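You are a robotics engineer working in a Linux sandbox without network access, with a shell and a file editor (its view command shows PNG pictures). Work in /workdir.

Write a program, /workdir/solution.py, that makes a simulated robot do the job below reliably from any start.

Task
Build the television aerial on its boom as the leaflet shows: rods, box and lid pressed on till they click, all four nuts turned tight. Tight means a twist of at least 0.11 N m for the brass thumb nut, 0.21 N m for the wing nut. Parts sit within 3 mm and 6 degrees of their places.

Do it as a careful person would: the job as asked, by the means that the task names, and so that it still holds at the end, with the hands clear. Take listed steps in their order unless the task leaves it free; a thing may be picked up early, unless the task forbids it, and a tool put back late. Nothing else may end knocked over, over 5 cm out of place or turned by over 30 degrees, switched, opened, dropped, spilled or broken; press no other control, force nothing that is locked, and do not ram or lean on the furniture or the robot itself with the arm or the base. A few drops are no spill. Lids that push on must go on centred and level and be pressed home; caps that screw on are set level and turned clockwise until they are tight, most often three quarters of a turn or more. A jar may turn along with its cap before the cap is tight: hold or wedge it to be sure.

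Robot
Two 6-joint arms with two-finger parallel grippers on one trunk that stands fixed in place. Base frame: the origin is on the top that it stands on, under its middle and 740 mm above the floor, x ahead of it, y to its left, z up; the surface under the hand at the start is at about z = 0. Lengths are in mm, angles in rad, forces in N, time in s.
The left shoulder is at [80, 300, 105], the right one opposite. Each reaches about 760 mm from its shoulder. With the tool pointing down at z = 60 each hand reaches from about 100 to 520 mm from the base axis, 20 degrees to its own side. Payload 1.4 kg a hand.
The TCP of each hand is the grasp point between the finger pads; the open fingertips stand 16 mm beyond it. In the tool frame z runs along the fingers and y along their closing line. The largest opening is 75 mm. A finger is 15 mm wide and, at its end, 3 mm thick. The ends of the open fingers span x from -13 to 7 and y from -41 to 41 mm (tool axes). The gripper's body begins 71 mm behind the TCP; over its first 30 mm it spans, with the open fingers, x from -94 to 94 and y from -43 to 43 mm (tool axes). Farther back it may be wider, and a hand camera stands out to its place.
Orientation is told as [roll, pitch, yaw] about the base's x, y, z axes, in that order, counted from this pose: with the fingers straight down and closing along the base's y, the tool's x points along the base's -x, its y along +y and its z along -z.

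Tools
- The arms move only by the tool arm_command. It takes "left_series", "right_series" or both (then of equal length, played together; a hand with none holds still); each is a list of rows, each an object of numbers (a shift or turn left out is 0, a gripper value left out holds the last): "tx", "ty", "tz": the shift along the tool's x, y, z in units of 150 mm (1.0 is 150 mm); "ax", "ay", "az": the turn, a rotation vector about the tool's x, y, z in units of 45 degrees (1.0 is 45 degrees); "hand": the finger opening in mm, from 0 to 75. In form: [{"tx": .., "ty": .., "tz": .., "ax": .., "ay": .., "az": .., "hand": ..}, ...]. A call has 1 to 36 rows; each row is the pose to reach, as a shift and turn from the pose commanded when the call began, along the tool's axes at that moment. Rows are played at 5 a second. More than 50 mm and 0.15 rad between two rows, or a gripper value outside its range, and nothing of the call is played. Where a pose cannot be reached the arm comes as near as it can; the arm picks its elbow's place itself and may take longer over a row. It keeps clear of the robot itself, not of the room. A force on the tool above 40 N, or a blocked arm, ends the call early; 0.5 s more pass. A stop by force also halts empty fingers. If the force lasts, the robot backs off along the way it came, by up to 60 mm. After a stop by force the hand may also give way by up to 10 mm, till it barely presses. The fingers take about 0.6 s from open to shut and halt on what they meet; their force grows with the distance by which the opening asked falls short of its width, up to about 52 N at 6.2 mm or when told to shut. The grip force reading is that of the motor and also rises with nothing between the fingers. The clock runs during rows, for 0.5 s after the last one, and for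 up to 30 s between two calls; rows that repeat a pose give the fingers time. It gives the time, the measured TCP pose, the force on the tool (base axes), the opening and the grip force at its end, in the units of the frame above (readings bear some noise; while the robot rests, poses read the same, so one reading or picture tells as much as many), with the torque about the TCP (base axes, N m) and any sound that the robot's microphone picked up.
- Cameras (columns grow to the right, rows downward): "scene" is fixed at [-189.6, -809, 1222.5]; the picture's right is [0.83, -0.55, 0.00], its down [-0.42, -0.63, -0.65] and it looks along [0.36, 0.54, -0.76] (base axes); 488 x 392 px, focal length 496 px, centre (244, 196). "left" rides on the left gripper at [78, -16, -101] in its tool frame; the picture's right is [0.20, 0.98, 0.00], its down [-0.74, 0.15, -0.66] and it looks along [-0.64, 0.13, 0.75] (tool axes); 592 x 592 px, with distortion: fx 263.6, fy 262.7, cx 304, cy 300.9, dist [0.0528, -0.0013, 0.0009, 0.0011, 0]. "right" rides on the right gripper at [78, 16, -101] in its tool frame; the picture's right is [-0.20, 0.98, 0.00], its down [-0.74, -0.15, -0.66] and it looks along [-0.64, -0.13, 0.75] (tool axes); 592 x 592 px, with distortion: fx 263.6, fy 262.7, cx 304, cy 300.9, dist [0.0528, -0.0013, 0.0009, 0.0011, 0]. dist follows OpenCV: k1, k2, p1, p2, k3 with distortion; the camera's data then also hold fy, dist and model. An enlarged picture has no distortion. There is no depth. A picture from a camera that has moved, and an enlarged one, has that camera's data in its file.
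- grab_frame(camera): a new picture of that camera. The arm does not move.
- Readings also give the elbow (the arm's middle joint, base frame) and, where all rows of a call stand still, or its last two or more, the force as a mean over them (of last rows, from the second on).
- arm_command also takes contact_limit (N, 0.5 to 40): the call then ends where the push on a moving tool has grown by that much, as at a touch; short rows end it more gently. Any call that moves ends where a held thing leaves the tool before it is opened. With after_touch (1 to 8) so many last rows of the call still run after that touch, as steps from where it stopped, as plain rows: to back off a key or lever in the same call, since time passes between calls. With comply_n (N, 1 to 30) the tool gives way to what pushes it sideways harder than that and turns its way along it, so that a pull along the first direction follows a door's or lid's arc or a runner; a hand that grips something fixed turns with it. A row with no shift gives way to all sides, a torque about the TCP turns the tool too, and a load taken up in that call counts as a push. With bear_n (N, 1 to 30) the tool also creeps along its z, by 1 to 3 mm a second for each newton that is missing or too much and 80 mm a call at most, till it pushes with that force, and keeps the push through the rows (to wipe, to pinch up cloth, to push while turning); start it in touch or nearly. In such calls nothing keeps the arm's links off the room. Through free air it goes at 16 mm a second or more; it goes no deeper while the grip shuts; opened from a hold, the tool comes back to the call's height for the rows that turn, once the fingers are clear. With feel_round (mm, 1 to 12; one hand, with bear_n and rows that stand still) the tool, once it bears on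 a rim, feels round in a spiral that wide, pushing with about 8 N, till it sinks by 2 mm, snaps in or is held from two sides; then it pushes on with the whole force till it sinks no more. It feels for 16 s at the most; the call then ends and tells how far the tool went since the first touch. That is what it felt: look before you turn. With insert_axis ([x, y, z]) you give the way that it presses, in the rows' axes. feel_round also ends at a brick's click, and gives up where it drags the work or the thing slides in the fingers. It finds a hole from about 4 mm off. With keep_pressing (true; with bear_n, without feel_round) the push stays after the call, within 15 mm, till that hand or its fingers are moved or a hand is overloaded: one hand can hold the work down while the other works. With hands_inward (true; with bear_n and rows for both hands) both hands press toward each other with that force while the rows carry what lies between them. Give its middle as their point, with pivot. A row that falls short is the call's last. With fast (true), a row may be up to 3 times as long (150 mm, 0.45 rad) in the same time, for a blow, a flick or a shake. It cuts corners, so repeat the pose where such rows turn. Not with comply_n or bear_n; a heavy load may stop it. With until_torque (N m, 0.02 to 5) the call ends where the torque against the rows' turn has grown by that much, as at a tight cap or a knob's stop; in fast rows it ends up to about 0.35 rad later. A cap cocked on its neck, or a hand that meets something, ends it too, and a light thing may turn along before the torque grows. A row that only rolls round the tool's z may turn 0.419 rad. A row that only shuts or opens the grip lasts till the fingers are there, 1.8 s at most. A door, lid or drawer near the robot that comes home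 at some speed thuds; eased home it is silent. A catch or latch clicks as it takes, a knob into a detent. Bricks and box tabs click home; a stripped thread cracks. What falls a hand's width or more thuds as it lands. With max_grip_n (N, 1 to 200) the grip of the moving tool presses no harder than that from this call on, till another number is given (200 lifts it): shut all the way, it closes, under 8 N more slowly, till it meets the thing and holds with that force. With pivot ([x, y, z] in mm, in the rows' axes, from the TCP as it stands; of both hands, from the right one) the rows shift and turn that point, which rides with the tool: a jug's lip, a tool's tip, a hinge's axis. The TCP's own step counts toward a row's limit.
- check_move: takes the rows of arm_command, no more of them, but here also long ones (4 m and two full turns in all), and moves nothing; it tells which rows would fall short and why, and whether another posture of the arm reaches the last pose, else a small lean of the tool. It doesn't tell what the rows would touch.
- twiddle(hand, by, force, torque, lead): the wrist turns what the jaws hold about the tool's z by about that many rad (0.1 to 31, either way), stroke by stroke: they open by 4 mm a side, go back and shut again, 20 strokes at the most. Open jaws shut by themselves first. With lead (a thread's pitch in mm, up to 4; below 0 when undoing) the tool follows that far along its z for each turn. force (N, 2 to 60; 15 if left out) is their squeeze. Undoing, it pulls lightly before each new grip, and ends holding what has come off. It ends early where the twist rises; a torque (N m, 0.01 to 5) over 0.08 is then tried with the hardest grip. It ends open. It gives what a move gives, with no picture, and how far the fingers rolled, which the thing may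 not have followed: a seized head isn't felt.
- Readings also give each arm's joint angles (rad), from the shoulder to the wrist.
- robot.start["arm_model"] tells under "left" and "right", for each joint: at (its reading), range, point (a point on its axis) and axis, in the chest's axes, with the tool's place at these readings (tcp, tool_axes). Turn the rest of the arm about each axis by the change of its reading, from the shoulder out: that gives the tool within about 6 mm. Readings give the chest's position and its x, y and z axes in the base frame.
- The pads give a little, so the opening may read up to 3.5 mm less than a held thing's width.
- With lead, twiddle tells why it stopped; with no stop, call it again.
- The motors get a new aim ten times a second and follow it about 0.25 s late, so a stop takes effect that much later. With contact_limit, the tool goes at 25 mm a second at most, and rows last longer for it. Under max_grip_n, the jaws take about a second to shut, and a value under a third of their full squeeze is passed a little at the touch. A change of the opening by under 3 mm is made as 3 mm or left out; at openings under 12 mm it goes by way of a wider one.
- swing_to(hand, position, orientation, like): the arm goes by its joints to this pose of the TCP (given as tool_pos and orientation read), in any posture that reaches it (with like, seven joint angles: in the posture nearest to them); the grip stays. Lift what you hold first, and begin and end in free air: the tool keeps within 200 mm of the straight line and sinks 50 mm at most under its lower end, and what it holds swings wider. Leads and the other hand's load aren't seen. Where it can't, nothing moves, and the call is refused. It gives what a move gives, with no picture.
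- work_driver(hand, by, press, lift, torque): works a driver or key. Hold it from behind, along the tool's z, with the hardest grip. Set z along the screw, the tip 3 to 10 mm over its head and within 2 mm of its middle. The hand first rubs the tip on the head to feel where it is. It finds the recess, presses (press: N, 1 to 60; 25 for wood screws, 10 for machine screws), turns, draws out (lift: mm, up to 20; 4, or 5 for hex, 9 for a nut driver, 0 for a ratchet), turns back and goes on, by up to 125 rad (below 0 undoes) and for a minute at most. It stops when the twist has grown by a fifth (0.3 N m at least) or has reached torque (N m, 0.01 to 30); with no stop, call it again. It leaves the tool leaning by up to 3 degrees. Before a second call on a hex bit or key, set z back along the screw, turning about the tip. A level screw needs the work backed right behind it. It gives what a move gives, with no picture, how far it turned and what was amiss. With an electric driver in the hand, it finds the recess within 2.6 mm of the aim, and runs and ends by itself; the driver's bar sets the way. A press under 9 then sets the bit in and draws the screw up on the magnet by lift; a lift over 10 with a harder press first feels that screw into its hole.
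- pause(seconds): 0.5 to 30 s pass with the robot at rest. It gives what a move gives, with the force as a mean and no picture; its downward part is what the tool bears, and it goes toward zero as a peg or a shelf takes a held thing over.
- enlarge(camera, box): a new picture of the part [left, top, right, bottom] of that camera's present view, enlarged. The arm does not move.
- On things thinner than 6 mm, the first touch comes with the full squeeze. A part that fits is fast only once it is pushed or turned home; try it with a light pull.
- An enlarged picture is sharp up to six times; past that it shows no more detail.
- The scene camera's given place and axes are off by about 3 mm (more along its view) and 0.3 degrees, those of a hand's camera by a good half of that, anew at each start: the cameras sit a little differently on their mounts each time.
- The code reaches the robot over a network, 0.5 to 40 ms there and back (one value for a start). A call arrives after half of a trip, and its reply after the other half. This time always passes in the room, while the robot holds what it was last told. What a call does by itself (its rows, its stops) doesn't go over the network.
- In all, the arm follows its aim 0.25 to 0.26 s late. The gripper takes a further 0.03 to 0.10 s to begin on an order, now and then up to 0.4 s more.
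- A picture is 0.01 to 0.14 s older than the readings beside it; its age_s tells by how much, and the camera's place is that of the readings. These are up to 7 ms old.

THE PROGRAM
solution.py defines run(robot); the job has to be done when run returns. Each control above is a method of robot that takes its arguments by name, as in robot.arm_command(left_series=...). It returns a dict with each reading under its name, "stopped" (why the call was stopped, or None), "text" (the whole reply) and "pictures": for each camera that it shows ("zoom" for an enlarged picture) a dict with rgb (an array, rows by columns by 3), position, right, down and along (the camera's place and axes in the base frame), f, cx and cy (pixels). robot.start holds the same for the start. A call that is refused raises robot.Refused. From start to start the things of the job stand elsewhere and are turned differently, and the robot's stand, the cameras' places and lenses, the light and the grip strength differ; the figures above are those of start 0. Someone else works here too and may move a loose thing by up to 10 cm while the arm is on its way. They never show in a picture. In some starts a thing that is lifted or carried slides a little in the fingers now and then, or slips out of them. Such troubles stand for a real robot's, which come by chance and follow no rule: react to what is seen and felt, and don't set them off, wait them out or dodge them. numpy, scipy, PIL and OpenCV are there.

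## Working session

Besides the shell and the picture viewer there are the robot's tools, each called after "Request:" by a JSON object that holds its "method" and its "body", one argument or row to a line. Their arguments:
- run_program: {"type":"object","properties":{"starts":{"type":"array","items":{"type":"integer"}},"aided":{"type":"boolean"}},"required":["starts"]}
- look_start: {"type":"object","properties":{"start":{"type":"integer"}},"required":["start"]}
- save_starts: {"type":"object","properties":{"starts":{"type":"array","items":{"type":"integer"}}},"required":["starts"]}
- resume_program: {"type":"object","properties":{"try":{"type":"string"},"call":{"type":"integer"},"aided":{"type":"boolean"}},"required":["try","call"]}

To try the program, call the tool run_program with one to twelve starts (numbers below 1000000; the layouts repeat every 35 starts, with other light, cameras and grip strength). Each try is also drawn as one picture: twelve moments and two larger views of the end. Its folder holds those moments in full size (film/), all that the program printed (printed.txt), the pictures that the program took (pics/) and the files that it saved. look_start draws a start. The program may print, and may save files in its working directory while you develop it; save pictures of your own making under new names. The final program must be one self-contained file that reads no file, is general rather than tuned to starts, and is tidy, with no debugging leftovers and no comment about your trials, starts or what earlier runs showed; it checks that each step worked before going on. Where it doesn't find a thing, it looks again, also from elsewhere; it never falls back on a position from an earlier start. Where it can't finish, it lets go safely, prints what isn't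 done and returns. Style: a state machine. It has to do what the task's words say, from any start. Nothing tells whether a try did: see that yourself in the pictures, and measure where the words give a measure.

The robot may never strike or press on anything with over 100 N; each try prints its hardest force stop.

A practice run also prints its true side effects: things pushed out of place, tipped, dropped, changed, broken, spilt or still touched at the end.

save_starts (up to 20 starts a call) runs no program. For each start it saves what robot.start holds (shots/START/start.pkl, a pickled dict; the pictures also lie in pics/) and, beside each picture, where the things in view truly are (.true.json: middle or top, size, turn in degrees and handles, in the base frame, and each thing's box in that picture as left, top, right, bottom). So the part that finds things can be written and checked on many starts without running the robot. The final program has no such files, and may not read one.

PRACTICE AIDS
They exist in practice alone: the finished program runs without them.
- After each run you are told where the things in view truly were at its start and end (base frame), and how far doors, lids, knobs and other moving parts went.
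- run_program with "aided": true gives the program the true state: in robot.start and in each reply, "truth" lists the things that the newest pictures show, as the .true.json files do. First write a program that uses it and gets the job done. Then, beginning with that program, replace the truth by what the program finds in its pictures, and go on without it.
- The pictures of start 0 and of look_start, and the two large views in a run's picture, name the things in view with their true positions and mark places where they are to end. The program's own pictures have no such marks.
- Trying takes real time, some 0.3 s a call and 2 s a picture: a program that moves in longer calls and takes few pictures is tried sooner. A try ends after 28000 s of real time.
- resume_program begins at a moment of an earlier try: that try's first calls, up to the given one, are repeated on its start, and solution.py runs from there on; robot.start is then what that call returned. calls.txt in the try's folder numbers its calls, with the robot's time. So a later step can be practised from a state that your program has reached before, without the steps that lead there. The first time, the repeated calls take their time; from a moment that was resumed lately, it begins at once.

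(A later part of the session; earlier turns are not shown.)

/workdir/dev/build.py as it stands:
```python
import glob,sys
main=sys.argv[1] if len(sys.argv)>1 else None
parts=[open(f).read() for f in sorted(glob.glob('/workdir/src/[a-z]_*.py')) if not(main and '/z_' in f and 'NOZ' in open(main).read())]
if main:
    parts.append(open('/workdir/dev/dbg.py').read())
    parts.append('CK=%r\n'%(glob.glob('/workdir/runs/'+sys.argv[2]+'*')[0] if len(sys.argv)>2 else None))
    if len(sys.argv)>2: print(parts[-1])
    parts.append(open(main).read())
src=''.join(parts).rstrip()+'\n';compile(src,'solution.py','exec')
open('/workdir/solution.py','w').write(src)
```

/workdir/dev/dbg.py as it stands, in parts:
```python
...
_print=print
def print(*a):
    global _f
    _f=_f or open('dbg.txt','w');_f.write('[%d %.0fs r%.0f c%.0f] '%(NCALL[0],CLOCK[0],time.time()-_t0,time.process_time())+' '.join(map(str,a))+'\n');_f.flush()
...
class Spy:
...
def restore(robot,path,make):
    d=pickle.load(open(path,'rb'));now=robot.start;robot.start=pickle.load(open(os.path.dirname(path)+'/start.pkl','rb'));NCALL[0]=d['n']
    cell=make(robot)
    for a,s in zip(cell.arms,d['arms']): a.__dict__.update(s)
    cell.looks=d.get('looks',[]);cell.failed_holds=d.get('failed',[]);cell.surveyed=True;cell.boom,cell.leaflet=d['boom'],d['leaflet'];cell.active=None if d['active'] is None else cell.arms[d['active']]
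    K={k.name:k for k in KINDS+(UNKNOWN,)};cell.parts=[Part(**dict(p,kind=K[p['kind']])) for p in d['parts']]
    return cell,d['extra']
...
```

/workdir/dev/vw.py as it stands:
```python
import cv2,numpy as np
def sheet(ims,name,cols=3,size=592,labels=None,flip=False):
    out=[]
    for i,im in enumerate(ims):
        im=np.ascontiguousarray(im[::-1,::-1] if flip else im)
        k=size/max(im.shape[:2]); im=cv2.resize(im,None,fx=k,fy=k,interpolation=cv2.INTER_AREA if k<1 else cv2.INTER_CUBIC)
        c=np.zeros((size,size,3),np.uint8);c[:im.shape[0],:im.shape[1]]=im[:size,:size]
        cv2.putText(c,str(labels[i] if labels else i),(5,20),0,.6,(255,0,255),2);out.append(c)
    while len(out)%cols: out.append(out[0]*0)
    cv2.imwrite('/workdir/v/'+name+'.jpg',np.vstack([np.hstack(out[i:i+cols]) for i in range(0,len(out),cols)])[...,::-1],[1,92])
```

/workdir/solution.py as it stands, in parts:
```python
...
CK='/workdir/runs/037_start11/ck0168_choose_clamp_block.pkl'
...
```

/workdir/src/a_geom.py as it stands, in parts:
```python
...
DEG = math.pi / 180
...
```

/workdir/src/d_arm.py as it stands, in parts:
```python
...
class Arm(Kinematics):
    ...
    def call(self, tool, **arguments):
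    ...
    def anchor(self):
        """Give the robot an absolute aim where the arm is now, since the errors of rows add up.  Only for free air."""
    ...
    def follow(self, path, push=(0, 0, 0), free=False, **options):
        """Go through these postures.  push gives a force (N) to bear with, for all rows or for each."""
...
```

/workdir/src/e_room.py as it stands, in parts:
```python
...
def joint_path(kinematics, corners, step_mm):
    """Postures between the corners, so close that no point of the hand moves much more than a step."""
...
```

Request:
{"method": "resume_program", "body": {
  "try": "037_start11",
  "call": 167
}}

```text
start 11: the program ran to its end; ended at 356 s after 16 calls; force stops 0; side effects: none; picture: runs/040_start11/film.png
truly, at the start (base frame, mm): folded dipole middle [355.0, 268.0, 20.0], turned -90.0 degrees; matching board middle [426.0, -187.0, 7.0], turned -56.0 degrees; mast clamp block middle [513.0, 412.0, 11.0], turned -177.0 degrees; mast clamp strap middle [709.0, 367.0, 8.0], turned -21.0 degrees; short aerial rod middle [145.0, -492.0, 8.0], turned 94.0 degrees; short aerial rod middle [207.0, -229.0, 8.0], turned 168.0 degrees; short aerial rod middle [378.0, -489.0, 8.0], turned -152.0 degrees; short aerial rod middle [600.0, -425.0, 8.0], turned -117.0 degrees; short aerial rod middle [451.0, -324.0, 8.0], turned 11.0 degrees; short aerial rod middle [599.0, -577.0, 8.0], turned -171.0 degrees; short aerial rod middle [507.0, -177.0, 8.0], turned -176.0 degrees; short aerial rod middle [650.0, -354.0, 8.0], turned 88.0 degrees; long reflector rod middle [496.0, 347.0, 8.0], turned 84.0 degrees; junction box base middle [544.0, 205.0, 19.0], turned -141.0 degrees; brass thumb nut middle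 [456.0, -25.0, 9.0], turned 138.0 degrees; brass thumb nut middle [402.0, -104.0, 9.0], turned 28.0 degrees
truly, at the end (base frame, mm): folded dipole middle [355.0, 268.0, 20.0], turned -90.0 degrees; matching board middle [426.0, -187.0, 7.0], turned -56.0 degrees; mast clamp block middle [513.0, 412.0, 11.0], turned -177.0 degrees; mast clamp strap middle [709.0, 367.0, 8.0], turned -21.0 degrees; short aerial rod middle [145.0, -492.0, 8.0], turned 94.0 degrees; short aerial rod middle [207.0, -229.0, 8.0], turned 168.0 degrees; short aerial rod middle [378.0, -489.0, 8.0], turned -152.0 degrees; short aerial rod middle [600.0, -425.0, 8.0], turned -117.0 degrees; short aerial rod middle [451.0, -324.0, 8.0], turned 11.0 degrees; short aerial rod middle [599.0, -577.0, 8.0], turned -171.0 degrees; short aerial rod middle [507.0, -177.0, 8.0], turned -176.0 degrees; short aerial rod middle [650.0, -354.0, 8.0], turned 88.0 degrees; long reflector rod middle [496.0, 347.0, 8.0], turned 84.0 degrees; junction box base middle [544.0, 205.0, 19.0], turned -141.0 degrees; brass thumb nut middle [456.0, -25.0, 9.0], turned 138.0 degrees; brass thumb nut middle [402.0, -104.0, 9.0], turned 28.0 degrees
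None [-0.25  0.7   0.58  1.32  1.56 -0.21] aim-m [  5. -37.  98.] M -0.34
None [-0.25  0.5   1.11  1.41  1.55 -0.2 ] aim-m [  1. -12.   9.] M -0.01
None [-0.25  0.5   1.11  1.41  1.55  0.1 ] aim-m [  5. -12.  11.] M -0.07
None [-0.25  0.5   1.1   1.41  1.56  1.2 ] aim-m [ 3. -6.  9.] M -0.01
None [-0.25  0.5   1.1   1.42  1.56 -1.2 ] aim-m [  3. -12.   8.] M -0.07
```

```bash
cd /workdir/dev && export OMP_NUM_THREADS=1 OPENBLAS_NUM_THREADS=1 && cat > t82.py <<'E'
from env import *
D={**pickle.load(open('/workdir/dev/cal035.pkl','rb')),**pickle.load(open('/workdir/dev/cal037.pkl','rb'))}
rows=[]
for r,it in D.items():
    cks=[pickle.load(open(f,'rb')) for f in sorted(glob.glob('/workdir/runs/%s/ck*'%r))]
    for k,s in enumerate(('left','right')):
        Q=np.array([d['arms'][k]['motors'] for d in cks]+[x[1] for x in it[3]+it[4] if x[0]==s]);z=cks[0]['arms'][k]['errors'][3]/DEG
        q=Q[np.argmax(Q[:,3]-Q[:,2])];rows.append((q[3]-q[2],r,s,round(z,1),q))
for x in sorted(rows,key=lambda x:-x[0])[:14]: print('%.2f'%x[0],*x[1:])
E
python t82.py | sed 's/  */ /g'; cd ..;  cat > dev/m12.py <<'E'
def run(robot):
    robot=Spy(robot);now=dict(robot.start)
    cell,e=restore(robot,CK,Hands);arm=cell.arms[0]
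    def show(t): _print(t,arm.motors,'aim-m',((arm.aim-arm.motors)*1e3).round()[1:4],'M',arm.reply['left_torque'][1])
    arm.call('pause',seconds=0.5)
    for q1,q2,q3,roll in((-.25,.3,.55,-.21),(-.25,.7,.55,1.2),(-.25,.7,.55,-1.2),(-.25,.7,.7,-.21),(-.25,.7,.85,-.21),(-.8,.7,.55,-.21)):
        arm.anchor();q=np.array([q1,q2,q3,1.1,1.55,roll]);arm.follow(joint_path(arm,[arm.q,q],36))
        q[3]=1.46;s=arm.follow(joint_path(arm,[arm.q,q],20));show(str(s)[:30])
    r=arm.call('enlarge',camera='scene',box=[0,120,200,320]);cv2.imwrite('z.jpg',r['pictures']['zoom']['rgb'][...,::-1])
E
python dev/build.py dev/m12.py 037_start11/ck0168
```

```text
1.09 037_start11 right -2.9 [-0.51 1.22 0.37 1.46 0.9 1.9 ]
1.06 035_start1 left -0.1 [1.03 0.98 0.45 1.5 1.83 1.02]
1.02 035_start14 right 2.9 [0.96 0.93 0.51 1.53 1.75 1. ]
0.91 035_start8 left -1.4 [0.92 0.91 0.61 1.52 1.67 1. ]
0.91 035_start2 left 1.0 [ 0.99 0.86 0.55 1.45 1.16 -1.76]
0.89 037_start6 left 0.4 [ 1.01 0.79 0.5 1.39 1.56 -0.03]
0.88 037_start17 left 1.1 [0.87 0.72 0.61 1.5 1.53 0.66]
0.88 035_start16 left 3.5 [ 1.08 0.84 0.55 1.44 1.6 -0.7 ]
0.85 037_start12 left 0.1 [0.35 1.01 0.64 1.49 1.56 1.87]
0.84 037_start10 left -3.9 [ 0.96 0.77 0.57 1.41 1.5 -0.05]
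0.84 035_start4 left -0.6 [0.93 0.89 0.65 1.49 1.67 0.95]
0.81 037_start19 left 4.6 [ 0.84 0.78 0.6 1.4 1.09 -0.99]
0.80 037_start10 right 4.8 [0.67 0.98 0.53 1.33 1.04 0.44]
0.79 035_start19 left 4.7 [ 0.84 0.76 0.6 1.39 1.09 -0.99]
CK='/workdir/runs/037_start11/ck0168_choose_clamp_block.pkl'
```

Request:
{"method": "resume_program", "body": {
  "try": "037_start11",
  "call": 167
}}

```text
start 11: the program ran to its end; ended at 365 s after 20 calls; force stops 0; side effects: none; picture: runs/041_start11/film.png
truly, at the start (base frame, mm): folded dipole middle [355.0, 268.0, 20.0], turned -90.0 degrees; matching board middle [426.0, -187.0, 7.0], turned -56.0 degrees; mast clamp block middle [513.0, 412.0, 11.0], turned -177.0 degrees; mast clamp strap middle [709.0, 367.0, 8.0], turned -21.0 degrees; short aerial rod middle [145.0, -492.0, 8.0], turned 94.0 degrees; short aerial rod middle [207.0, -229.0, 8.0], turned 168.0 degrees; short aerial rod middle [378.0, -489.0, 8.0], turned -152.0 degrees; short aerial rod middle [600.0, -425.0, 8.0], turned -117.0 degrees; short aerial rod middle [451.0, -324.0, 8.0], turned 11.0 degrees; short aerial rod middle [599.0, -577.0, 8.0], turned -171.0 degrees; short aerial rod middle [507.0, -177.0, 8.0], turned -176.0 degrees; short aerial rod middle [650.0, -354.0, 8.0], turned 88.0 degrees; long reflector rod middle [496.0, 347.0, 8.0], turned 84.0 degrees; junction box base middle [544.0, 205.0, 19.0], turned -141.0 degrees; brass thumb nut middle [456.0, -25.0, 9.0], turned 138.0 degrees; brass thumb nut middle [402.0, -104.0, 9.0], turned 28.0 degrees
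truly, at the end (base frame, mm): folded dipole middle [355.0, 268.0, 20.0], turned -90.0 degrees; matching board middle [426.0, -187.0, 7.0], turned -56.0 degrees; mast clamp block middle [513.0, 412.0, 11.0], turned -177.0 degrees; mast clamp strap middle [709.0, 367.0, 8.0], turned -21.0 degrees; short aerial rod middle [145.0, -492.0, 8.0], turned 94.0 degrees; short aerial rod middle [207.0, -229.0, 8.0], turned 168.0 degrees; short aerial rod middle [378.0, -489.0, 8.0], turned -152.0 degrees; short aerial rod middle [600.0, -425.0, 8.0], turned -117.0 degrees; short aerial rod middle [451.0, -324.0, 8.0], turned 11.0 degrees; short aerial rod middle [599.0, -577.0, 8.0], turned -171.0 degrees; short aerial rod middle [507.0, -177.0, 8.0], turned -176.0 degrees; short aerial rod middle [650.0, -354.0, 8.0], turned 88.0 degrees; long reflector rod middle [496.0, 347.0, 8.0], turned 84.0 degrees; junction box base middle [544.0, 205.0, 19.0], turned -141.0 degrees; brass thumb nut middle [456.0, -25.0, 9.0], turned 138.0 degrees; brass thumb nut middle [402.0, -104.0, 9.0], turned 28.0 degrees
None [-0.25  0.3   0.56  1.43  1.56 -0.21] aim-m [ -1. -15.  37.] M -0.08
None [-0.25  0.69  0.55  1.31  1.55  1.2 ] aim-m [ 10.  -1. 151.] M -0.66
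None [-0.25  0.7   0.57  1.32  1.55 -1.2 ] aim-m [  1. -26. 138.] M -0.57
None [-0.25  0.71  0.69  1.36  1.55 -0.21] aim-m [ -7.  -0. 103.] M -0.29
None [-0.25  0.7   0.85  1.38  1.56 -0.21] aim-m [-3. -6. 84.] M -0.3
None [-0.8   0.7   0.56  1.39  1.56 -0.21] aim-m [  1. -13.  72.] M -0.18
```

```bash
cd /workdir && wc -l src/*.py && cat src/d_arm.py
```

```text
   228 src/a_geom.py
   151 src/b_shapes.py
   272 src/c_vision.py
   314 src/d_arm.py
   128 src/e_room.py
   139 src/f_calib.py
   223 src/g_parts.py
   256 src/h_cell.py
   364 src/i_grasp.py
   213 src/j_hands.py
   149 src/k_mount.py
   114 src/l_screw.py
   258 src/z_job.py
  2809 total
# ---------------------------------------------------------------------------
# An arm: its kinematics, the errors of its readings, and moving it in spite of friction
# ---------------------------------------------------------------------------

LINKS = np.array([(0, 0, 0), (20, 0, 105), (0, 0, 264), (-60, 0, 245), (0, 0, 74), (0, 0, 0)], float)
WRIST_TO_TCP = np.array([44.0, 0.0, 166.4])
HAND_CORNERS = np.array([(100, 0, -104), (90, -35, -104), (-5, 50, -62), (-5, -50, -62), (0, 38, 0), (0, -38, 0)])
STIFFNESS = np.array([80, 80, 80, 10, 10, 10.0])                    # N m / rad
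PLAY = np.array([2.6, 0.5, 0.3, 1.0, 1.6, 0.7]) * 1e-3              # rad, between a motor and its link
JUMP = 5e-3                                                         # rad, of a joint that breaks loose
# Errors of the readings: six joint zeros (rad), the base's place (mm), and four joints' sag (rad / N m).
ERROR_MEAN = np.r_[np.zeros(9), np.array([0.04, 0.0, 0.40, 0.35]) * DEG]
ERROR_SPREAD = np.r_[np.array([0.5, 0.4, 0.4, 3, 2.5, 3]) * DEG, 2, 2, 1.5, np.array([0.025, 0.04, 0.15, 0.3]) * DEG]


class Trouble(Exception):
    """A step has not gone as planned."""


class NoWay(Trouble):
    """A move could not be planned, so nothing has moved."""


def turns_about(axis, angles):
    """Rotation matrices about the x, y or z axis (0, 1 or 2)."""
    i, j = (axis + 1) % 3, (axis + 2) % 3
    R = np.zeros(np.shape(angles) + (3, 3))
    R[..., axis, axis] = 1
    R[..., i, i] = R[..., j, j] = np.cos(angles)
    R[..., j, i] = np.sin(angles)
    R[..., i, j] = -np.sin(angles)
    return R


class Kinematics:
    """All methods take one posture or pose, or a stack of them."""

    def __init__(self, model, chest):
        joints = [0, 1, 3, 4, 5, 6]
        self.base = np.r_[np.add(model["point"][0], chest)[:2], 0.0]
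        self.mirror = math.copysign(1, self.base[1])
        self.limits = np.array(model["range"])[joints].T
        self.signs = np.array([-self.mirror, 1, 1, 1, -self.mirror, -self.mirror])
        self.home = np.array(model["at"])[joints]
        self.errors = ERROR_MEAN.copy()

    @property
    def foot_shift(self):
        """The readings are trued to the TCP's place in the home posture: the arm's foot is off by what the joint zeros do there."""
        read, true = self.chain(self.home + np.outer((0, 1), self.errors[:6]))[0][:, :3, 3]
        return self.errors[6:9] + read - true

    def chain(self, q):
        """The tool's pose as the robot reckons it, and each joint's place and axis."""
        angles = (q - np.array([0, 0, 0, 0, math.pi / 2, 0])) * self.signs
        R, p, places, axes = np.eye(3), self.base + np.zeros(q.shape[:-1] + (3,)), [], []
        for i, axis in enumerate((2, 1, 1, 1, 0, 2)):
            p = p + R @ LINKS[i]
            R = R @ turns_about(axis, angles[..., i])
            places.append(p)
            axes.append(R[..., axis] * self.signs[i])
        T = np.zeros(q.shape[:-1] + (4, 4))
        T[..., :3, :3], T[..., :3, 3], T[..., 3, 3] = R, p + R @ WRIST_TO_TCP, 1
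        return T, np.stack(places, -2), np.stack(axes, -2)

    def roll(self, q):
        """How far the hand is turned clockwise about its z."""
        return q[..., 5] * self.signs[5]

    def jacobian(self, q):
        T, places, axes = self.chain(q)
        return np.concatenate([np.cross(axes, T[..., None, :3, 3] - places), axes], -1).swapaxes(-1, -2)

    def own_clearance(self, q):
        """How far the hand and its camera are from the arm's own foot, shoulder and upper arm."""
        T, places, _ = self.chain(q)
        P = carry_all(T, HAND_CORNERS * (1, self.mirror, 1))
        foot = np.linalg.norm(np.maximum(np.abs(P - self.base) - (35, 100, 52), 0), axis=-1) - 24
        P, upper = P - places[..., 1:2, :], (places[..., 2:3, :] - places[..., 1:2, :]) / LINKS[2, 2]
        across = P - upper * np.maximum(np.sum(P * upper, -1, keepdims=True), 0)
        return np.min([foot, np.linalg.norm(P, axis=-1) - 65, np.linalg.norm(across, axis=-1) - 37], axis=(0, -1))

    def strain(self, q, force):
        """How far beyond the posture the joints have to aim for the tool to push with this force (N)."""
        return np.sum(self.jacobian(q)[..., :3, :] * np.asarray(force)[..., None], -2) / 1000 / STIFFNESS

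    def weight_torques(self, q):
        """Torques (N m) of the arm's own weight on its four middle joints."""
        T, places, axes = self.chain(q)
        ends = np.concatenate([places[..., 2:, :], T[..., None, :3, 3]], -2)
        middles, masses = (places[..., 1:, :] + ends) / 2, np.array([1.2, 1.0, 0.4, 0.4, 0.7])
        moments = [np.einsum("k,...kj->...j", masses[i:], middles[..., i:, :] - places[..., i + 1, None, :])
                   for i in range(4)]
        return np.sum(np.cross(np.stack(moments, -2), -9.81e-3 * Z) * axes[..., 1:5, :], -1)

    def bend(self, q):
        """True joint angles less the read ones."""
        bend = self.errors[:6] + np.zeros_like(q)
        bend[..., 1:5] += self.errors[9:] * self.weight_torques(q)
        return bend

    def pose_at(self, q):
        """The tool's true pose at these readings."""
        T = self.chain(q + self.bend(q))[0]
        T[..., :3, 3] += self.foot_shift
        return T

    def error_slopes(self, q):
        """The tool's nudge for a unit of each error."""
        J = self.jacobian(q + self.bend(q))
        at_home = np.eye(6, 3) @ self.jacobian(self.home + self.errors[:6])[:3]
        return np.c_[J - at_home, np.eye(6, 3), J[:, 1:5] * self.weight_torques(q)]

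    def solve(self, T):
        """The readings at which the tool truly has this pose, and their margin to the joints' ends (rad)."""
        R = T[..., :3, :3]
        x, y, z = np.moveaxis(T[..., :3, 3] - R @ WRIST_TO_TCP - self.base - self.foot_shift, -1, 0)
        azimuth = np.arctan2(y, x)
        R = turns_about(2, -azimuth) @ R
        pitch = np.arctan2(R[..., 0, 2], R[..., 2, 2]) % (2 * math.pi)
        out = np.hypot(x, y) - LINKS[4, 2] * np.sin(pitch) - LINKS[1, 0]
        up = z - LINKS[4, 2] * np.cos(pitch) - LINKS[1, 2]
        upper, fore = norm(LINKS[2]), norm(LINKS[3])
        stretch = (out ** 2 + up ** 2 - upper ** 2 - fore ** 2) / (2 * upper * fore)
        fold = np.arccos(np.clip(stretch, -1, 1))
        shoulder = np.arctan2(out, up) - np.arctan2(fore * np.sin(fold), upper + fore * np.cos(fold))
        elbow = fold - math.atan2(LINKS[3, 0], LINKS[3, 2])
        q = np.stack([azimuth, shoulder, elbow, pitch - shoulder - elbow, -np.arcsin(np.clip(R[..., 1, 2], -1, 1)),
                      np.arctan2(R[..., 1, 0], R[..., 1, 1])], -1) * self.signs
        q[..., 4] += math.pi / 2
        q -= self.bend(q - self.bend(q))
        margin = np.minimum(q - self.limits[0], self.limits[1] - q).min(-1)
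        return q, np.minimum(margin, np.minimum(1.5 * (0.985 - stretch), shoulder + 0.75))


def line_between(A, B, step_mm=30.0, step_rad=0.1):
    """Poses along the straight way from A to B, without A."""
    d = gap(A, B)
    n = max(1, math.ceil(max(norm(d[:3]) / step_mm, norm(d[3:]) / step_rad)))
    return np.array([nudge(A, d * k / n) for k in range(1, n + 1)])


class Arm(Kinematics):
    """The motors stop short of their aim by their friction, so each row leads its goal by that much."""

    def __init__(self, robot, side):
        super().__init__(robot.start["arm_model"][side], robot.start["chest position"])
        self.robot, self.side = robot, side
        self.mount = CAMERA[side]
        self.friction = np.array([4.5, 13, 11, 12, 11, 9]) * 1e-3
        self.droop = np.zeros(6)
        self.slack = np.zeros(6)              # on which side of its play each link is, -1 to 1
        self.motors, self.heard = None, ""
        self.note(robot.start)
        self.aim, self.aim_known = self.motors.copy(), False
        self.hand = self.opening

    def note(self, reply):
        """Take over the readings of a reply."""
        motors = np.array(reply[self.side + "_joint angles"])[[0, 1, 3, 4, 5, 6]]
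        if self.motors is not None:
            self.slack = np.clip(self.slack + (motors - self.motors) / PLAY, -1, 1)
        self.motors, self.q = motors, motors - PLAY * self.slack
        self.pose = self.pose_at(self.q)
        self.opening = reply[self.side + "_finger_gap"]
        self.force = np.array(reply.get(self.side + "_mean force", reply[self.side + "_contact_force"]))
        self.reply = reply

    def call(self, tool, **arguments):
        try:
            reply = getattr(self.robot, tool)(**arguments)
        except self.robot.Refused as refusal:
            raise Trouble(f"{tool} was refused: {refusal}") from refusal
        self.heard += str(reply.get("heard") or "")
        if self.side + "_joint angles" in reply:
            self.note(reply)
        return reply

    def send(self, aims, hand=None, **options):
        """Play these joint aims as rows.  Returns why the robot stopped early, or None."""
        for first in range(0, len(aims), 36):
            chunk = np.array(aims[first:first + 36])
            rows = []
            for T in inv(self.chain(self.aim)[0]) @ self.chain(chunk)[0]:
                numbers = np.r_[T[:3, 3] / 150, rotvec(T[:3, :3]) / (45 * DEG)]
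                rows.append(dict(zip(("tx", "ty", "tz", "ax", "ay", "az"), numbers.tolist())))
            if hand is not None:
                rows[0]["hand"] = self.hand = float(hand)
            reply = self.call("arm_command", **{self.side + "_series": rows}, **options)
            stopped = reply["stopped"] or next((key for key in reply if "out of reach" in key), None)
            self.aim = chunk[-1]
            if stopped:
                self.aim, self.aim_known = self.motors.copy(), False
                return stopped
        return None

    def anchor(self):
        """Give the robot an absolute aim where the arm is now, since the errors of rows add up.  Only for free air."""
        aim = np.clip(self.motors - self.droop, self.limits[0] + 0.02, self.limits[1] - 0.02)
        T = self.chain(aim)[0]
        with contextlib.suppress(Trouble):
            reply = self.call("swing_to", hand=self.side, position=T[:3, 3].tolist(), like=np.insert(aim, 2, 0).tolist(),
                              orientation=Rotation.from_matrix(T[:3, :3] @ DOWN).as_euler("xyz").tolist())
            self.aim, self.aim_known = aim, not reply["stopped"]

    def follow(self, path, push=(0, 0, 0), free=False, **options):
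        """Go through these postures.  push gives a force (N) to bear with, for all rows or for each."""
        path = np.atleast_2d(path)
        loads = self.strain(path, push)
        held, way, aims = self.q.copy(), np.zeros(6), []
        for q, load in zip(path, loads):
            moves = np.abs(q - held) > 2e-3
            way[moves], held[moves] = np.sign(q - held)[moves], q[moves]
            aims.append(held + way * (self.friction + PLAY) + load - self.droop)
        rest = aims[-1] - way * self.friction
        before, rows = self.aim, []
        for aim in aims + [aims[-1], rest]:
            aim = np.clip(aim, self.limits[0] + 0.003, self.limits[1] - 0.003)
            distance, angle = apart(*self.chain(np.array([before, aim]))[0])
            n = 1 + int(max(distance / 44, angle / 0.13))
            rows += [before + (aim - before) * k / n for k in range(1, n + 1)]
            before = aim
        start = self.q
        stopped = self.send(rows, **options)
        if free and self.aim_known:
            miss = self.q - path[-1]
            if np.abs(miss).max() > 0.035:
                self.aim_known = False
            else:
                far = np.abs(path[-1] - (path[-3] if len(path) > 2 else start)) > 0.01
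                self.friction = np.clip(self.friction - 0.15 * far * way * miss, 0.002, 0.04)
                self.droop += 0.15 * far * miss
        return stopped

    def glide(self, T, step_mm=30.0, step_rad=0.1, **options):
        """Take the tool to a pose along a straight line."""
        path, margin = self.solve(line_between(self.pose, T, step_mm, step_rad))
        if margin.min() < -0.03:
            raise NoWay("a pose is out of reach")
        return self.follow(path, **options)

    def withdraw(self, way):
        """Take the hand away by a shift, or by as much of it as the arm can."""
        path, margin = self.solve(line_between(self.pose, pose(way) @ self.pose, 12))
        able = np.cumprod(margin > -0.03) > 0
        if able.any():
            self.follow(path[able])

    def inch(self, steps):
        """Turn single joints by a little.  They stick and then jump, so each is led more and more until it has gone."""
        way = np.sign(steps) * (np.abs(steps) > JUMP / 2)
        goal = self.q + steps
        for lead in (0.5, 0.7, 0.9, 1.1, 1.3, 1.6, 2.0, None):
            going = (way * (goal - self.q) > JUMP / 2) & (lead is not None)
            aim = np.where(going, goal + way * (PLAY + (lead or 0) * self.friction), self.motors) - self.droop
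            stopped = way.any() and self.send([np.where(way != 0, aim, self.aim)])
            if stopped or not going.any():
                return stopped

    def settle(self, T, within=1.2):
        """Correct what is left between the TCP and a place close by: by the wrist, and by one more joint for the depth."""
        for _ in range(3):
            miss, J = gap(self.pose, T)[:3], self.jacobian(self.q)[:3]
            deep = max((1, 2), key=lambda joint: abs(J[:, joint] @ self.pose[:3, 2]))
            joints = [3, 4] + [deep] * bool(abs(miss @ self.pose[:3, 2]) > within)
            steps = np.zeros(6)
            steps[joints] = np.linalg.lstsq(J[:, joints], miss, rcond=None)[0]
            if norm(miss) < within or np.abs(steps).max() < JUMP / 2 or self.inch(steps):
                return

    def press(self, T):
        """Bear down at this pose harder and harder, until something snaps home.  Returns whether it has."""
        q = self.solve(T)[0]
        for force in range(9, 40, 3):
            if self.follow([q, q], push=-force * Z) or "snap" in self.heard:
                break
        self.follow([q, q], push=np.outer((force / 2 * self.aim_known, 0), -Z))
        return "snap" in self.heard

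    def grip(self, opening, **options):
        """Open or shut the fingers, and give them time to get there."""
        self.send([self.aim] * 4, hand=opening, **options)

    def look(self, points=None, border=1.15):
        """A picture of the hand's camera; enlarged round these points, if any are given."""
        box_px = None if points is None else self.frame_round(points, border)
        if box_px is None:
            view = View(self.call("grab_frame", camera=self.side)["pictures"][self.side])
        else:
            view = View(self.call("enlarge", camera=self.side, box=box_px)["pictures"]["zoom"])
        view.pose = self.pose @ self.mount
        view.height_doubt = self.height_doubt
        return view

    @property
    def height_doubt(self):
        """By how much the hand's height may be misjudged: the farther the arm is stretched, the more."""
        return max(1.3, (norm((self.pose[:3, 3] - self.base)[:2]) - 280) / 75)

    def frame_round(self, points, border):
        """The square part of the picture that holds these points, or None if that is most of it."""
        uv = self.lens.pixels(carry(inv(self.pose @ self.mount), points))
        low, high = np.clip(uv.min(0), 0, self.lens.size), np.clip(uv.max(0), 0, self.lens.size)
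        side = max(border * (high - low).max(), self.lens.size[0] / 6)
        if side > 0.75 * self.lens.size[0]:
            return None
        corner = np.clip((low + high - side) / 2, 0, self.lens.size - side)
        return [int(v) for v in (*corner, *(corner + side))]

    def lens(self):
        return View(self.robot.start["pictures"][self.side])
```

```bash
cd /workdir && cat src/e_room.py src/h_cell.py
```

```text
# ---------------------------------------------------------------------------
# Obstacles, as maps of heights, and ways between them
# ---------------------------------------------------------------------------

WORK_AREA = ((-265, 435), (-505, 600))       # the table's free part, in the boom's frame
PARKED = np.array([-1.55, -0.1, 1.35, 1.2, math.pi / 2, 0.0])


class Heights:
    """The height of the obstacles over each square millimetre, with each widened by a margin."""
    CORNER, SIZE = np.array([-300, -1200]), (1300, 2400)

    def __init__(self, solids, margin):
        self.cells = np.zeros(self.SIZE, np.int16)
        for points in sorted(solids, key=lambda p: p[:, 2].max()):
            rim = cv2.convexHull(np.rint((points[:, :2] - self.CORNER)[:, ::-1] * 8).astype(np.int32))
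            top = math.ceil(points[:, 2].max() - 0.3)
            cv2.fillConvexPoly(self.cells, rim, top, shift=3)
            cv2.polylines(self.cells, [rim], True, top, round(2 * margin), shift=3)

    def above(self, P):
        """How far each point lies above the obstacles."""
        i, j = ((P[..., k] + (0.5 - self.CORNER[k])).astype(int) for k in (0, 1))
        return P[..., 2] - self.cells.take(i * self.SIZE[1] + j, mode="clip")

    def clearance(self, points, poses):
        """The least height of the points above the obstacles, at each of the poses."""
        return self.above(carry_all(poses, points)).min(-1)


def solids_of(shape, T):
    return [carry(T, piece.points) for piece in shape.pieces]


def slab(xs, ys, top):
    return np.array([(x, y, top) for x in xs for y in ys], float)


def furniture(boom, leaflet):
    """What stands round the work: the cradle, the leaflet, the wall, and other people's kits."""
    (_, back), (right, left) = WORK_AREA
    room = [slab((back + 25, 700), (-1500, 1500), 900),
            slab((-130, back), (right - 30, -1500), 70), slab((230, back), (right - 200, -1500), 300),
            slab((-300, back), (left + 130, 1500), 170), slab((230, back), (left + 130, 1500), 300)]
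    stand = [slab((x, 190), (-217, 217), (x + 14) * 265 / 142) for x in range(-4, 140, 10)]
    return ([carry(boom, points) for points in room] + [carry(leaflet, points) for points in stand]
            + solids_of(BOOM, boom) + solids_of(STEP, boom))


class Obstacles:
    """What one arm has to keep clear of while the other is parked."""

    def __init__(self, arm, solids):
        self.arm = arm
        x, y, _ = arm.base
        solids = solids + [circle((x, y, 150), Z, 48), circle((x, -y, 450), Z, 70),
                           slab((x - 70, x + 80), (-y, -y * 2.5), 550), slab((-200, 55), (-90, 90), 500),
                           slab((x - 40, x + 40), (y - 102, y + 102), 8), slab((x - 40, x + 40), (-y - 102, -y + 102), 8)]
        self.tight, self.loose = Heights(solids, 1.5), Heights(solids, 9)

    def room(self, P):
        """How far the points lie above the obstacles, at the least; 0 if one of them is close beside an obstacle."""
        return np.minimum(self.tight.above(P).min(-1), np.maximum(self.loose.above(P).min(-1), 0))

    def bulk_clearance(self, q, T, opening):
        """Of the hand's body, the wrist and the forearm."""
        places = self.arm.chain(q)[1]
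        round_it = np.array([(0, 0, -40), (35, 0, -20), (-35, 0, -20), (0, 40, -20), (0, -40, -20)])
        links = [places[..., 3:4, :] * (1 - t) + places[..., 2:3, :] * t + round_it for t in (0, 0.3, 0.6)]
        points = np.concatenate(links + [carry_all(T, hand_points(round(opening))[1])], -2)
        return np.minimum(self.room(points), self.arm.own_clearance(q))

    def far_clearance(self, q, T, opening, load=None):
        """Of the whole hand, and of the points that it carries."""
        points = hand_points(round(opening))[0][::3]
        points = points if load is None else np.r_[points, load]
        return np.minimum(self.room(carry_all(T, points)), self.bulk_clearance(q, T, opening))

    def routes(self, start, goal):
        """Corner postures of the ways to try: leaning the arm back more and more, then by a detour."""
        def raised(q, lean):
            return np.r_[q[0], max(q[1] - lean, min(q[1], -0.45)), q[2:]]

        leans = sorted(itertools.product((0, 0.12, 0.3, 0.55), repeat=2), key=sum)
        for a, b in leans:
            yield [start, raised(start, a), raised(goal, b), goal]
        dice = np.random.default_rng(0)
        for k in range(150):
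            a, b = leans[k % len(leans)]
            first, last = raised(start, a), raised(goal, b)
            middle = np.r_[0.0, PARKED[1:]] if k % 3 else (first + last) / 2
            vias = [np.where(dice.random(6) < 0.5, q, middle + dice.normal(0, 0.002 * k, 6)) for q in (first, last)]
            yield [start, first, *np.clip(vias, self.arm.limits[0] + 0.05, self.arm.limits[1] - 0.05), last, goal]

    def way_to(self, goal, opening, load=None):
        """Postures that lead to the goal, clear of everything."""
        arm, best = self.arm, (math.inf, None)
        ends = np.array([arm.q, goal])
        needed = np.clip(self.far_clearance(ends, arm.pose_at(ends), opening, load) - 2, 0, 15)
        for corners in self.routes(*ends):
            path = joint_path(arm, corners, 10)
            gone = 10.0 * np.arange(len(path))
            wanted = np.minimum(np.minimum(needed[0] + 0.2 * gone, needed[1] + 0.2 * gone[::-1]), 15)
            clear = self.far_clearance(path, arm.pose_at(path), opening, load)
            short = (wanted - clear + 20 * (clear < 0))[1:].max(initial=0)
            best = min(best, (short, corners), key=lambda item: item[0])
            if short <= 0:
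                break
        if best[0] > 10:
            raise NoWay("there is no clear way")
        return joint_path(arm, best[1], 36)


def joint_path(kinematics, corners, step_mm):
    """Postures between the corners, so close that no point of the hand moves much more than a step."""
    path = []
    for a, b in zip(corners, corners[1:]):
        T = kinematics.chain(np.linspace(a, b, 5))[0]
        moves = np.array([apart(A, B) for A, B in zip(T, T[1:])]).max(0) * 4
        path += list(np.linspace(a, b, 1 + math.ceil(max(moves[0], 330 * moves[1]) / step_mm))[1:])
    return np.array(path or [corners[-1]])


def tool_axes(heading, lean=0.0, roll=0.0, side_lean=0.0):
    """The tool pointing down, rolled about itself, then leaned outward along the heading."""
    return rot(Z * heading) @ rot(-Y * lean) @ rot(X * side_lean) @ rot(Z * roll) @ DOWN


# ---------------------------------------------------------------------------
# The work place: both arms, what is known of the room, and where to look from
# ---------------------------------------------------------------------------

SIGHT_LINE = unit([-0.2, 0.0, 1.0])          # tool axes: the middle of what the hand leaves free of its picture


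class Cell:
    """One arm works at a time, while the other is parked."""

    def __init__(self, robot):
        self.robot = robot
        self.arms = [Arm(robot, "left"), Arm(robot, "right")]
        self.boom = self.leaflet = self.active = None
        self.parts, self.surveyed = [], False
        self.looks = []                       # what has been looked at, and from where
        self.failed_holds = []                # tool poses at which a part could not be taken or set down
        self._maps = {}

    def loose(self):
        return [part for part in self.parts if not part.held and not part.mounted]

    def missing(self, kind):
        """Of how many parts of a kind it is not known where they are."""
        return kind.count - sum(part.kind is kind for part in self.parts)

    def doubtful(self):
        return [part for part in self.loose() if part.score < 0.6 or self.missing(part.kind) < 0]

    def forget(self, part):
        if part in self.parts:
            self.parts.remove(part)

    def mistrust(self, tools):
        """The cost of these tool poses for being near to ones that have not worked."""
        return sum(0.7 * (np.linalg.norm((tools - T)[:, :3] * (30, 30, 30, 1), axis=(1, 2)) < 20) for T in self.failed_holds)

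    def lying_at(self, seat):
        """The loose parts that would be hard to get at once this seat is filled."""
        cover = Heights(solids_of(seat.kind.shape, seat.pose(self.boom)), 22)
        return [part for part in self.loose() if part.kind is not UNKNOWN
                and cover.above(part.core * (1, 1, 0) + circle((0, 0, 0), Z, part.kind.spread)).min() < 0]

    def obstacles(self, arm, without=None):
        things = [(part.kind.shape, part.pose) for part in self.parts if part is not without and not part.held]
        key = (arm.side, self.surveyed, self.boom.tobytes(), b"".join(T.tobytes() for _, T in things))
        if key not in self._maps:
            if len(self._maps) > 5:
                del self._maps[next(iter(self._maps))]
            solids = [points for shape, T in things for points in solids_of(shape, T)]
            if not self.surveyed:
                solids += [carry(self.boom, slab(*WORK_AREA, 42)), carry(self.boom, slab((-30, 30), (170, 300), 88))]
            self._maps[key] = Obstacles(arm, solids + furniture(self.boom, self.leaflet))
        return self._maps[key]

    def park_both(self):
        """From the start, before anything is known: up first, then out to the side."""
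        for arm in self.arms:
            arm.anchor()
            arm.follow(joint_path(arm, [arm.q, np.r_[arm.q[0], PARKED[1:]], PARKED], 36), free=True)

    def park(self):
        if self.active:
            self.travel(self.active, PARKED)
            self.active = None

    def travel(self, arm, goal, load=None, hand=None):
        """Take an arm through free air to a posture, with the points that it carries or with a new opening."""
        if self.active is not arm:
            self.park()
            self.active = arm
        for _ in range(3):
            arm.anchor()
            stopped = arm.follow(self.obstacles(arm).way_to(goal, max(arm.opening, hand or 0), load), free=True, hand=hand)
            if stopped:
                raise Trouble(f"the {arm.side} arm was stopped on its way: {stopped}")
            if arm.aim_known:
                return

    def viewpoints(self, arm, target, distance, rolls=(-1.6, -0.8, 0, 0.8, 1.6), leans=np.arange(-0.4, 1.0, 0.13),
                   side_leans=(-0.6, -0.3, 0, 0.3, 0.6)):
        """Postures from which the camera sees the target, each with the slant of its line of sight."""
        heading = math.atan2(*(target - arm.base)[1::-1])
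        R = np.array([tool_axes(heading, *angles) for angles in itertools.product(leans, rolls, side_leans)])
        rays = R @ SIGHT_LINE
        T = np.tile(np.eye(4), (len(R), 1, 1))
        T[:, :3, :3], T[:, :3, 3] = R, target - distance * rays - R @ arm.mount[:3, 3]
        q, margin = arm.solve(T)
        q, T, rays = q[margin > 0.05], T[margin > 0.05], rays[margin > 0.05]
        around = self.obstacles(arm)
        open_line = around.tight.above(target - np.arange(90, distance, 15)[:, None, None] * rays).min(0) > 0
        good = open_line & (around.far_clearance(q, T, 75) > 20)
        return q[good], np.arccos(-rays[good, 2])

    def face(self, target, distances):
        """Bring a camera to look at the target, from another side than before."""
        best, unlike = None, [place for seen, place in self.looks if norm(seen - target) < 60][-3:]
        for arm, distance in itertools.product(self.arms, distances):
            q, slant = self.viewpoints(arm, target, distance)
            if len(q):
                cost = slant + 0.08 * np.abs(q - arm.q).sum(1) + 0.15 * (arm is not self.active) + distance / 500
                rays = arm.pose_at(q)[:, :3, :3] @ SIGHT_LINE
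                for place in unlike:
                    cost += np.maximum(0, 0.6 - np.linalg.norm(rays - unit(target - place), axis=1)) * 3
                if best is None or cost.min() < best[0]:
                    best = cost.min(), arm, q[np.argmin(cost)]
        if best is None:
            raise NoWay("no camera can be brought to look there")
        _, arm, goal = best
        self.looks.append((target, carry(arm.pose_at(goal), arm.mount[:3, 3])))
        self.travel(arm, goal, hand=75)
        return arm

    def calibrate(self):
        """Look at the boom from postures that differ as much as they can, until the errors are known."""
        calibration = Calibration(self.arms, self.boom)
        for y in (240, -240, 160):
            arm = self.face(carry(self.boom, (0, y, 25)), (320, 370))
            if calibration.slide_along(arm, arm.look()):
                break
        for arm in self.arms:
            choices = np.vstack([self.viewpoints(arm, carry(self.boom, (0, y, 25)), distance, (-1.7, -0.8, 0, 0.8, 1.7),
                                                 np.arange(-0.3, 0.7, 0.15), (-0.4, 0, 0.4))[0]
                                 for y in (-230, -80, 80, 230) for distance in (215, 260)])
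            choices = choices[np.linspace(0, len(choices) - 1, 150).astype(int)]
            found, mounted = 0, False
            for _ in range(20):
                gains = []
                for q in choices:
                    A, noise = calibration.slopes(arm, q)
                    seen = np.linalg.inv(trust(0.3, (0.05, 0.4, 0.05)))
                    gains.append(np.linalg.slogdet(np.eye(6) + A @ calibration.covariance @ A.T @ np.linalg.inv(noise + seen))[1])
                goal, choices = choices[np.argmax(gains)], np.delete(choices, np.argmax(gains), 0)
                try:
                    self.travel(arm, goal)
                except NoWay:
                    continue
                mounted = mounted or mount_camera(arm)
                found += calibration.sight(arm, arm.look())
                self.boom = calibration.boom
                if found >= 8:
                    break
            else:
                raise Trouble(f"the {arm.side} camera does not find the boom")
        return calibration

    def tiles(self):
        """Middles of the squares in which the table is searched."""
        (near, far), (right, left) = WORK_AREA
        tiles = []
        for k, y in enumerate(np.linspace(left - 100, right + 100, 6)):
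            for x in np.linspace(near + 110, far - 110, 4)[::(-1) ** k]:
                middle = carry(self.boom, (x, y, 0))
                behind, beside, _ = carry(inv(self.leaflet), middle)
                if behind < 0 or abs(beside) > 160:
                    tiles.append(middle)
        return tiles

    def scan(self, place, distances=(300, 360, 430), half=130):
        """Look at a square of the table, if a camera can be brought there."""
        middle = place * (1, 1, 0)
        try:
            arm = self.face(middle, distances)
        except NoWay:
            return
        self.notice(arm, arm.look(middle + slab((-half, half), (-half, half), 0), 1.0))

    def look_again(self, part):
        """Find out anew what a thing is, from close by."""
        if part in self.parts:
            part.score = part.detail = 0.0
            self.scan(part.core, (200, 250, 320, 400), 85)

    def blockers(self, arm, without=None):
        """What may hide a thing from this arm's camera."""
        things = [(part.kind.shape, part.pose) for part in self.parts if part is not without and part.kind is not UNKNOWN
                  and (part.held or part.mounted)]
        return [(gripper(round(arm.opening)), arm.pose), (BOOM, self.boom), (STEP, self.boom)] + things

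    def assembly(self, without=None):
        """The boom with the parts that are on it, as one shape; and the nuts, whose turn is not known so well."""
        parts = [part for part in self.parts if part.mounted and part is not without]
        nuts = [part for part in parts if part.kind in (WING_NUT, THUMB_NUT)]
        items = [displaced(item, (inv(self.boom) @ part.pose)[:3, 3]) for part in parts if part not in nuts
                 for item in part.kind.shape.items]
        return Shape(*BOOM.items, *items), nuts

    def hidden_pixels(self, arm, view):
        """The pixels that show the robot or the leaflet."""
        lumps = [np.r_[circle((0, 0, 0), Z, 52), circle((-20, 0, 110), Z, 52)],
                 np.r_[circle((-20, 0, 110), Z, 35), circle((-150, 0, 400), Z, 45)]]
        for each in self.arms:
            x, y, _ = each.base
            places = np.r_[[each.base], each.chain(each.q)[1][1:4]]
            lumps += [slab((x - 42, x + 42), (y - 105, y + 105), 3)]
            lumps += [np.vstack([circle(a + (b - a) * t, axis, 48, 8) for axis in (X, Y, Z)])
                      for a, b in zip(places, places[1:]) for t in np.linspace(0, 1, 7)]
        lumps = [points for points in lumps if carry(inv(view.pose), points)[:, 2].min() > 20]
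        lumps += solids_of(gripper(round(arm.opening)), arm.pose)
        lumps += solids_of(LEAFLET, self.leaflet) + [carry(self.leaflet, slab((0, 190), (-215, 215), 0))]
        return cv2.dilate(view.cover(lumps), disc(view.f[0] / 55))

    def floor(self, place):
        """The height of what a part lies on at this place: the table or the dipole's step."""
        return 6.0 if STEP.distance(carry(inv(self.boom), [(*place[:2], 3)]))[0] < 2 else 0.0

    def notice(self, arm, view, without=None):
        """Bring what is known of the loose parts up to date with a view."""
        hidden = self.hidden_pixels(arm, view)
        room = cv2.distanceTransform(np.pad(1 - hidden, 1), cv2.DIST_L2, 3)[1:-1, 1:-1]
        blockers = self.blockers(arm)

        def detail_at(point, clear_mm):
            C = carry(inv(view.pose), point)
            u, v = np.clip(np.rint(view.pixels(C)), 0, view.size - 1).astype(int)
            detail, steep = view.f[0] / max(C[2], 1), view.pose[2, 3] - point[2] > 0.4 * norm(C)
            return detail if steep and C[2] > 40 and detail > 0.85 and room[v, u] > clear_mm * detail else 0.0

        for part in [part for part in self.loose() if part is not without]:
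            detail = detail_at(part.core, 14)
            if detail and part.kind is UNKNOWN:
                self.parts.remove(part)
            elif detail > 0.5 * part.detail:
                found = fit_lying(part.kind, part.pose, view, blockers, self.floor(part.core), 3.5, askew=0.55)
                if found.score < 0.55 and found.seen > 50 or part.score < 0.6 and detail > part.detail:
                    self.parts.remove(part)
                elif found.seen > 50 and detail > 0.8 * part.detail:
                    part.pose, part.detail = found.pose, detail
        fixed = solids_of(BOOM, self.boom) + [s for p in self.parts if p.held or p.mounted for s in solids_of(p.kind.shape, p.pose)]
        (near, far), (right, left) = WORK_AREA
        fixed, wooden = (cv2.dilate(view.cover(solids), disc(view.f[0] / 100)) for solids in (fixed, solids_of(STEP, self.boom)))
        for spot in find_spots(view, hidden | fixed, wooden):
            x, y, _ = carry(inv(self.boom), spot.place)
            known = view.cover([s for part in self.parts for s in solids_of(part.kind.shape, part.pose)])
            detail = detail_at(spot.place, 12)
            if (not detail or not (near - 40 < x < far - 20 and right < y < left) or spot.thickness > 70
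                    or cv2.dilate(known, disc(4 * detail))[spot.middle[1], spot.middle[0]]):
                continue
            kinds = {kind: 1.0 if self.missing(kind) > 0 else 0.88 for kind in KINDS if kind.colour == spot.colour
                     and sum(part.kind is kind and (part.held or part.mounted) for part in self.parts) < kind.count}
            best = recognise(view, spot, kinds, blockers, self.floor(spot.place))
            if best and best.score > 0.5:
                self.admit(best, detail)
            elif not self.floor(spot.place) and spot.thickness > 11:
                self.admit(Part(UNKNOWN, shift(*spot.place[:2], 0)), detail)

    def admit(self, part, detail):
        """Add a part that has been found, in place of older entries that cannot be true as well."""
        part.detail = detail
        if part.kind is not UNKNOWN:
            for other in self.loose():
                if part.kind.shape.distance(carry(inv(part.pose), other.core)[None])[0] < 5:
                    self.parts.remove(other)
        self.parts.append(part)
```

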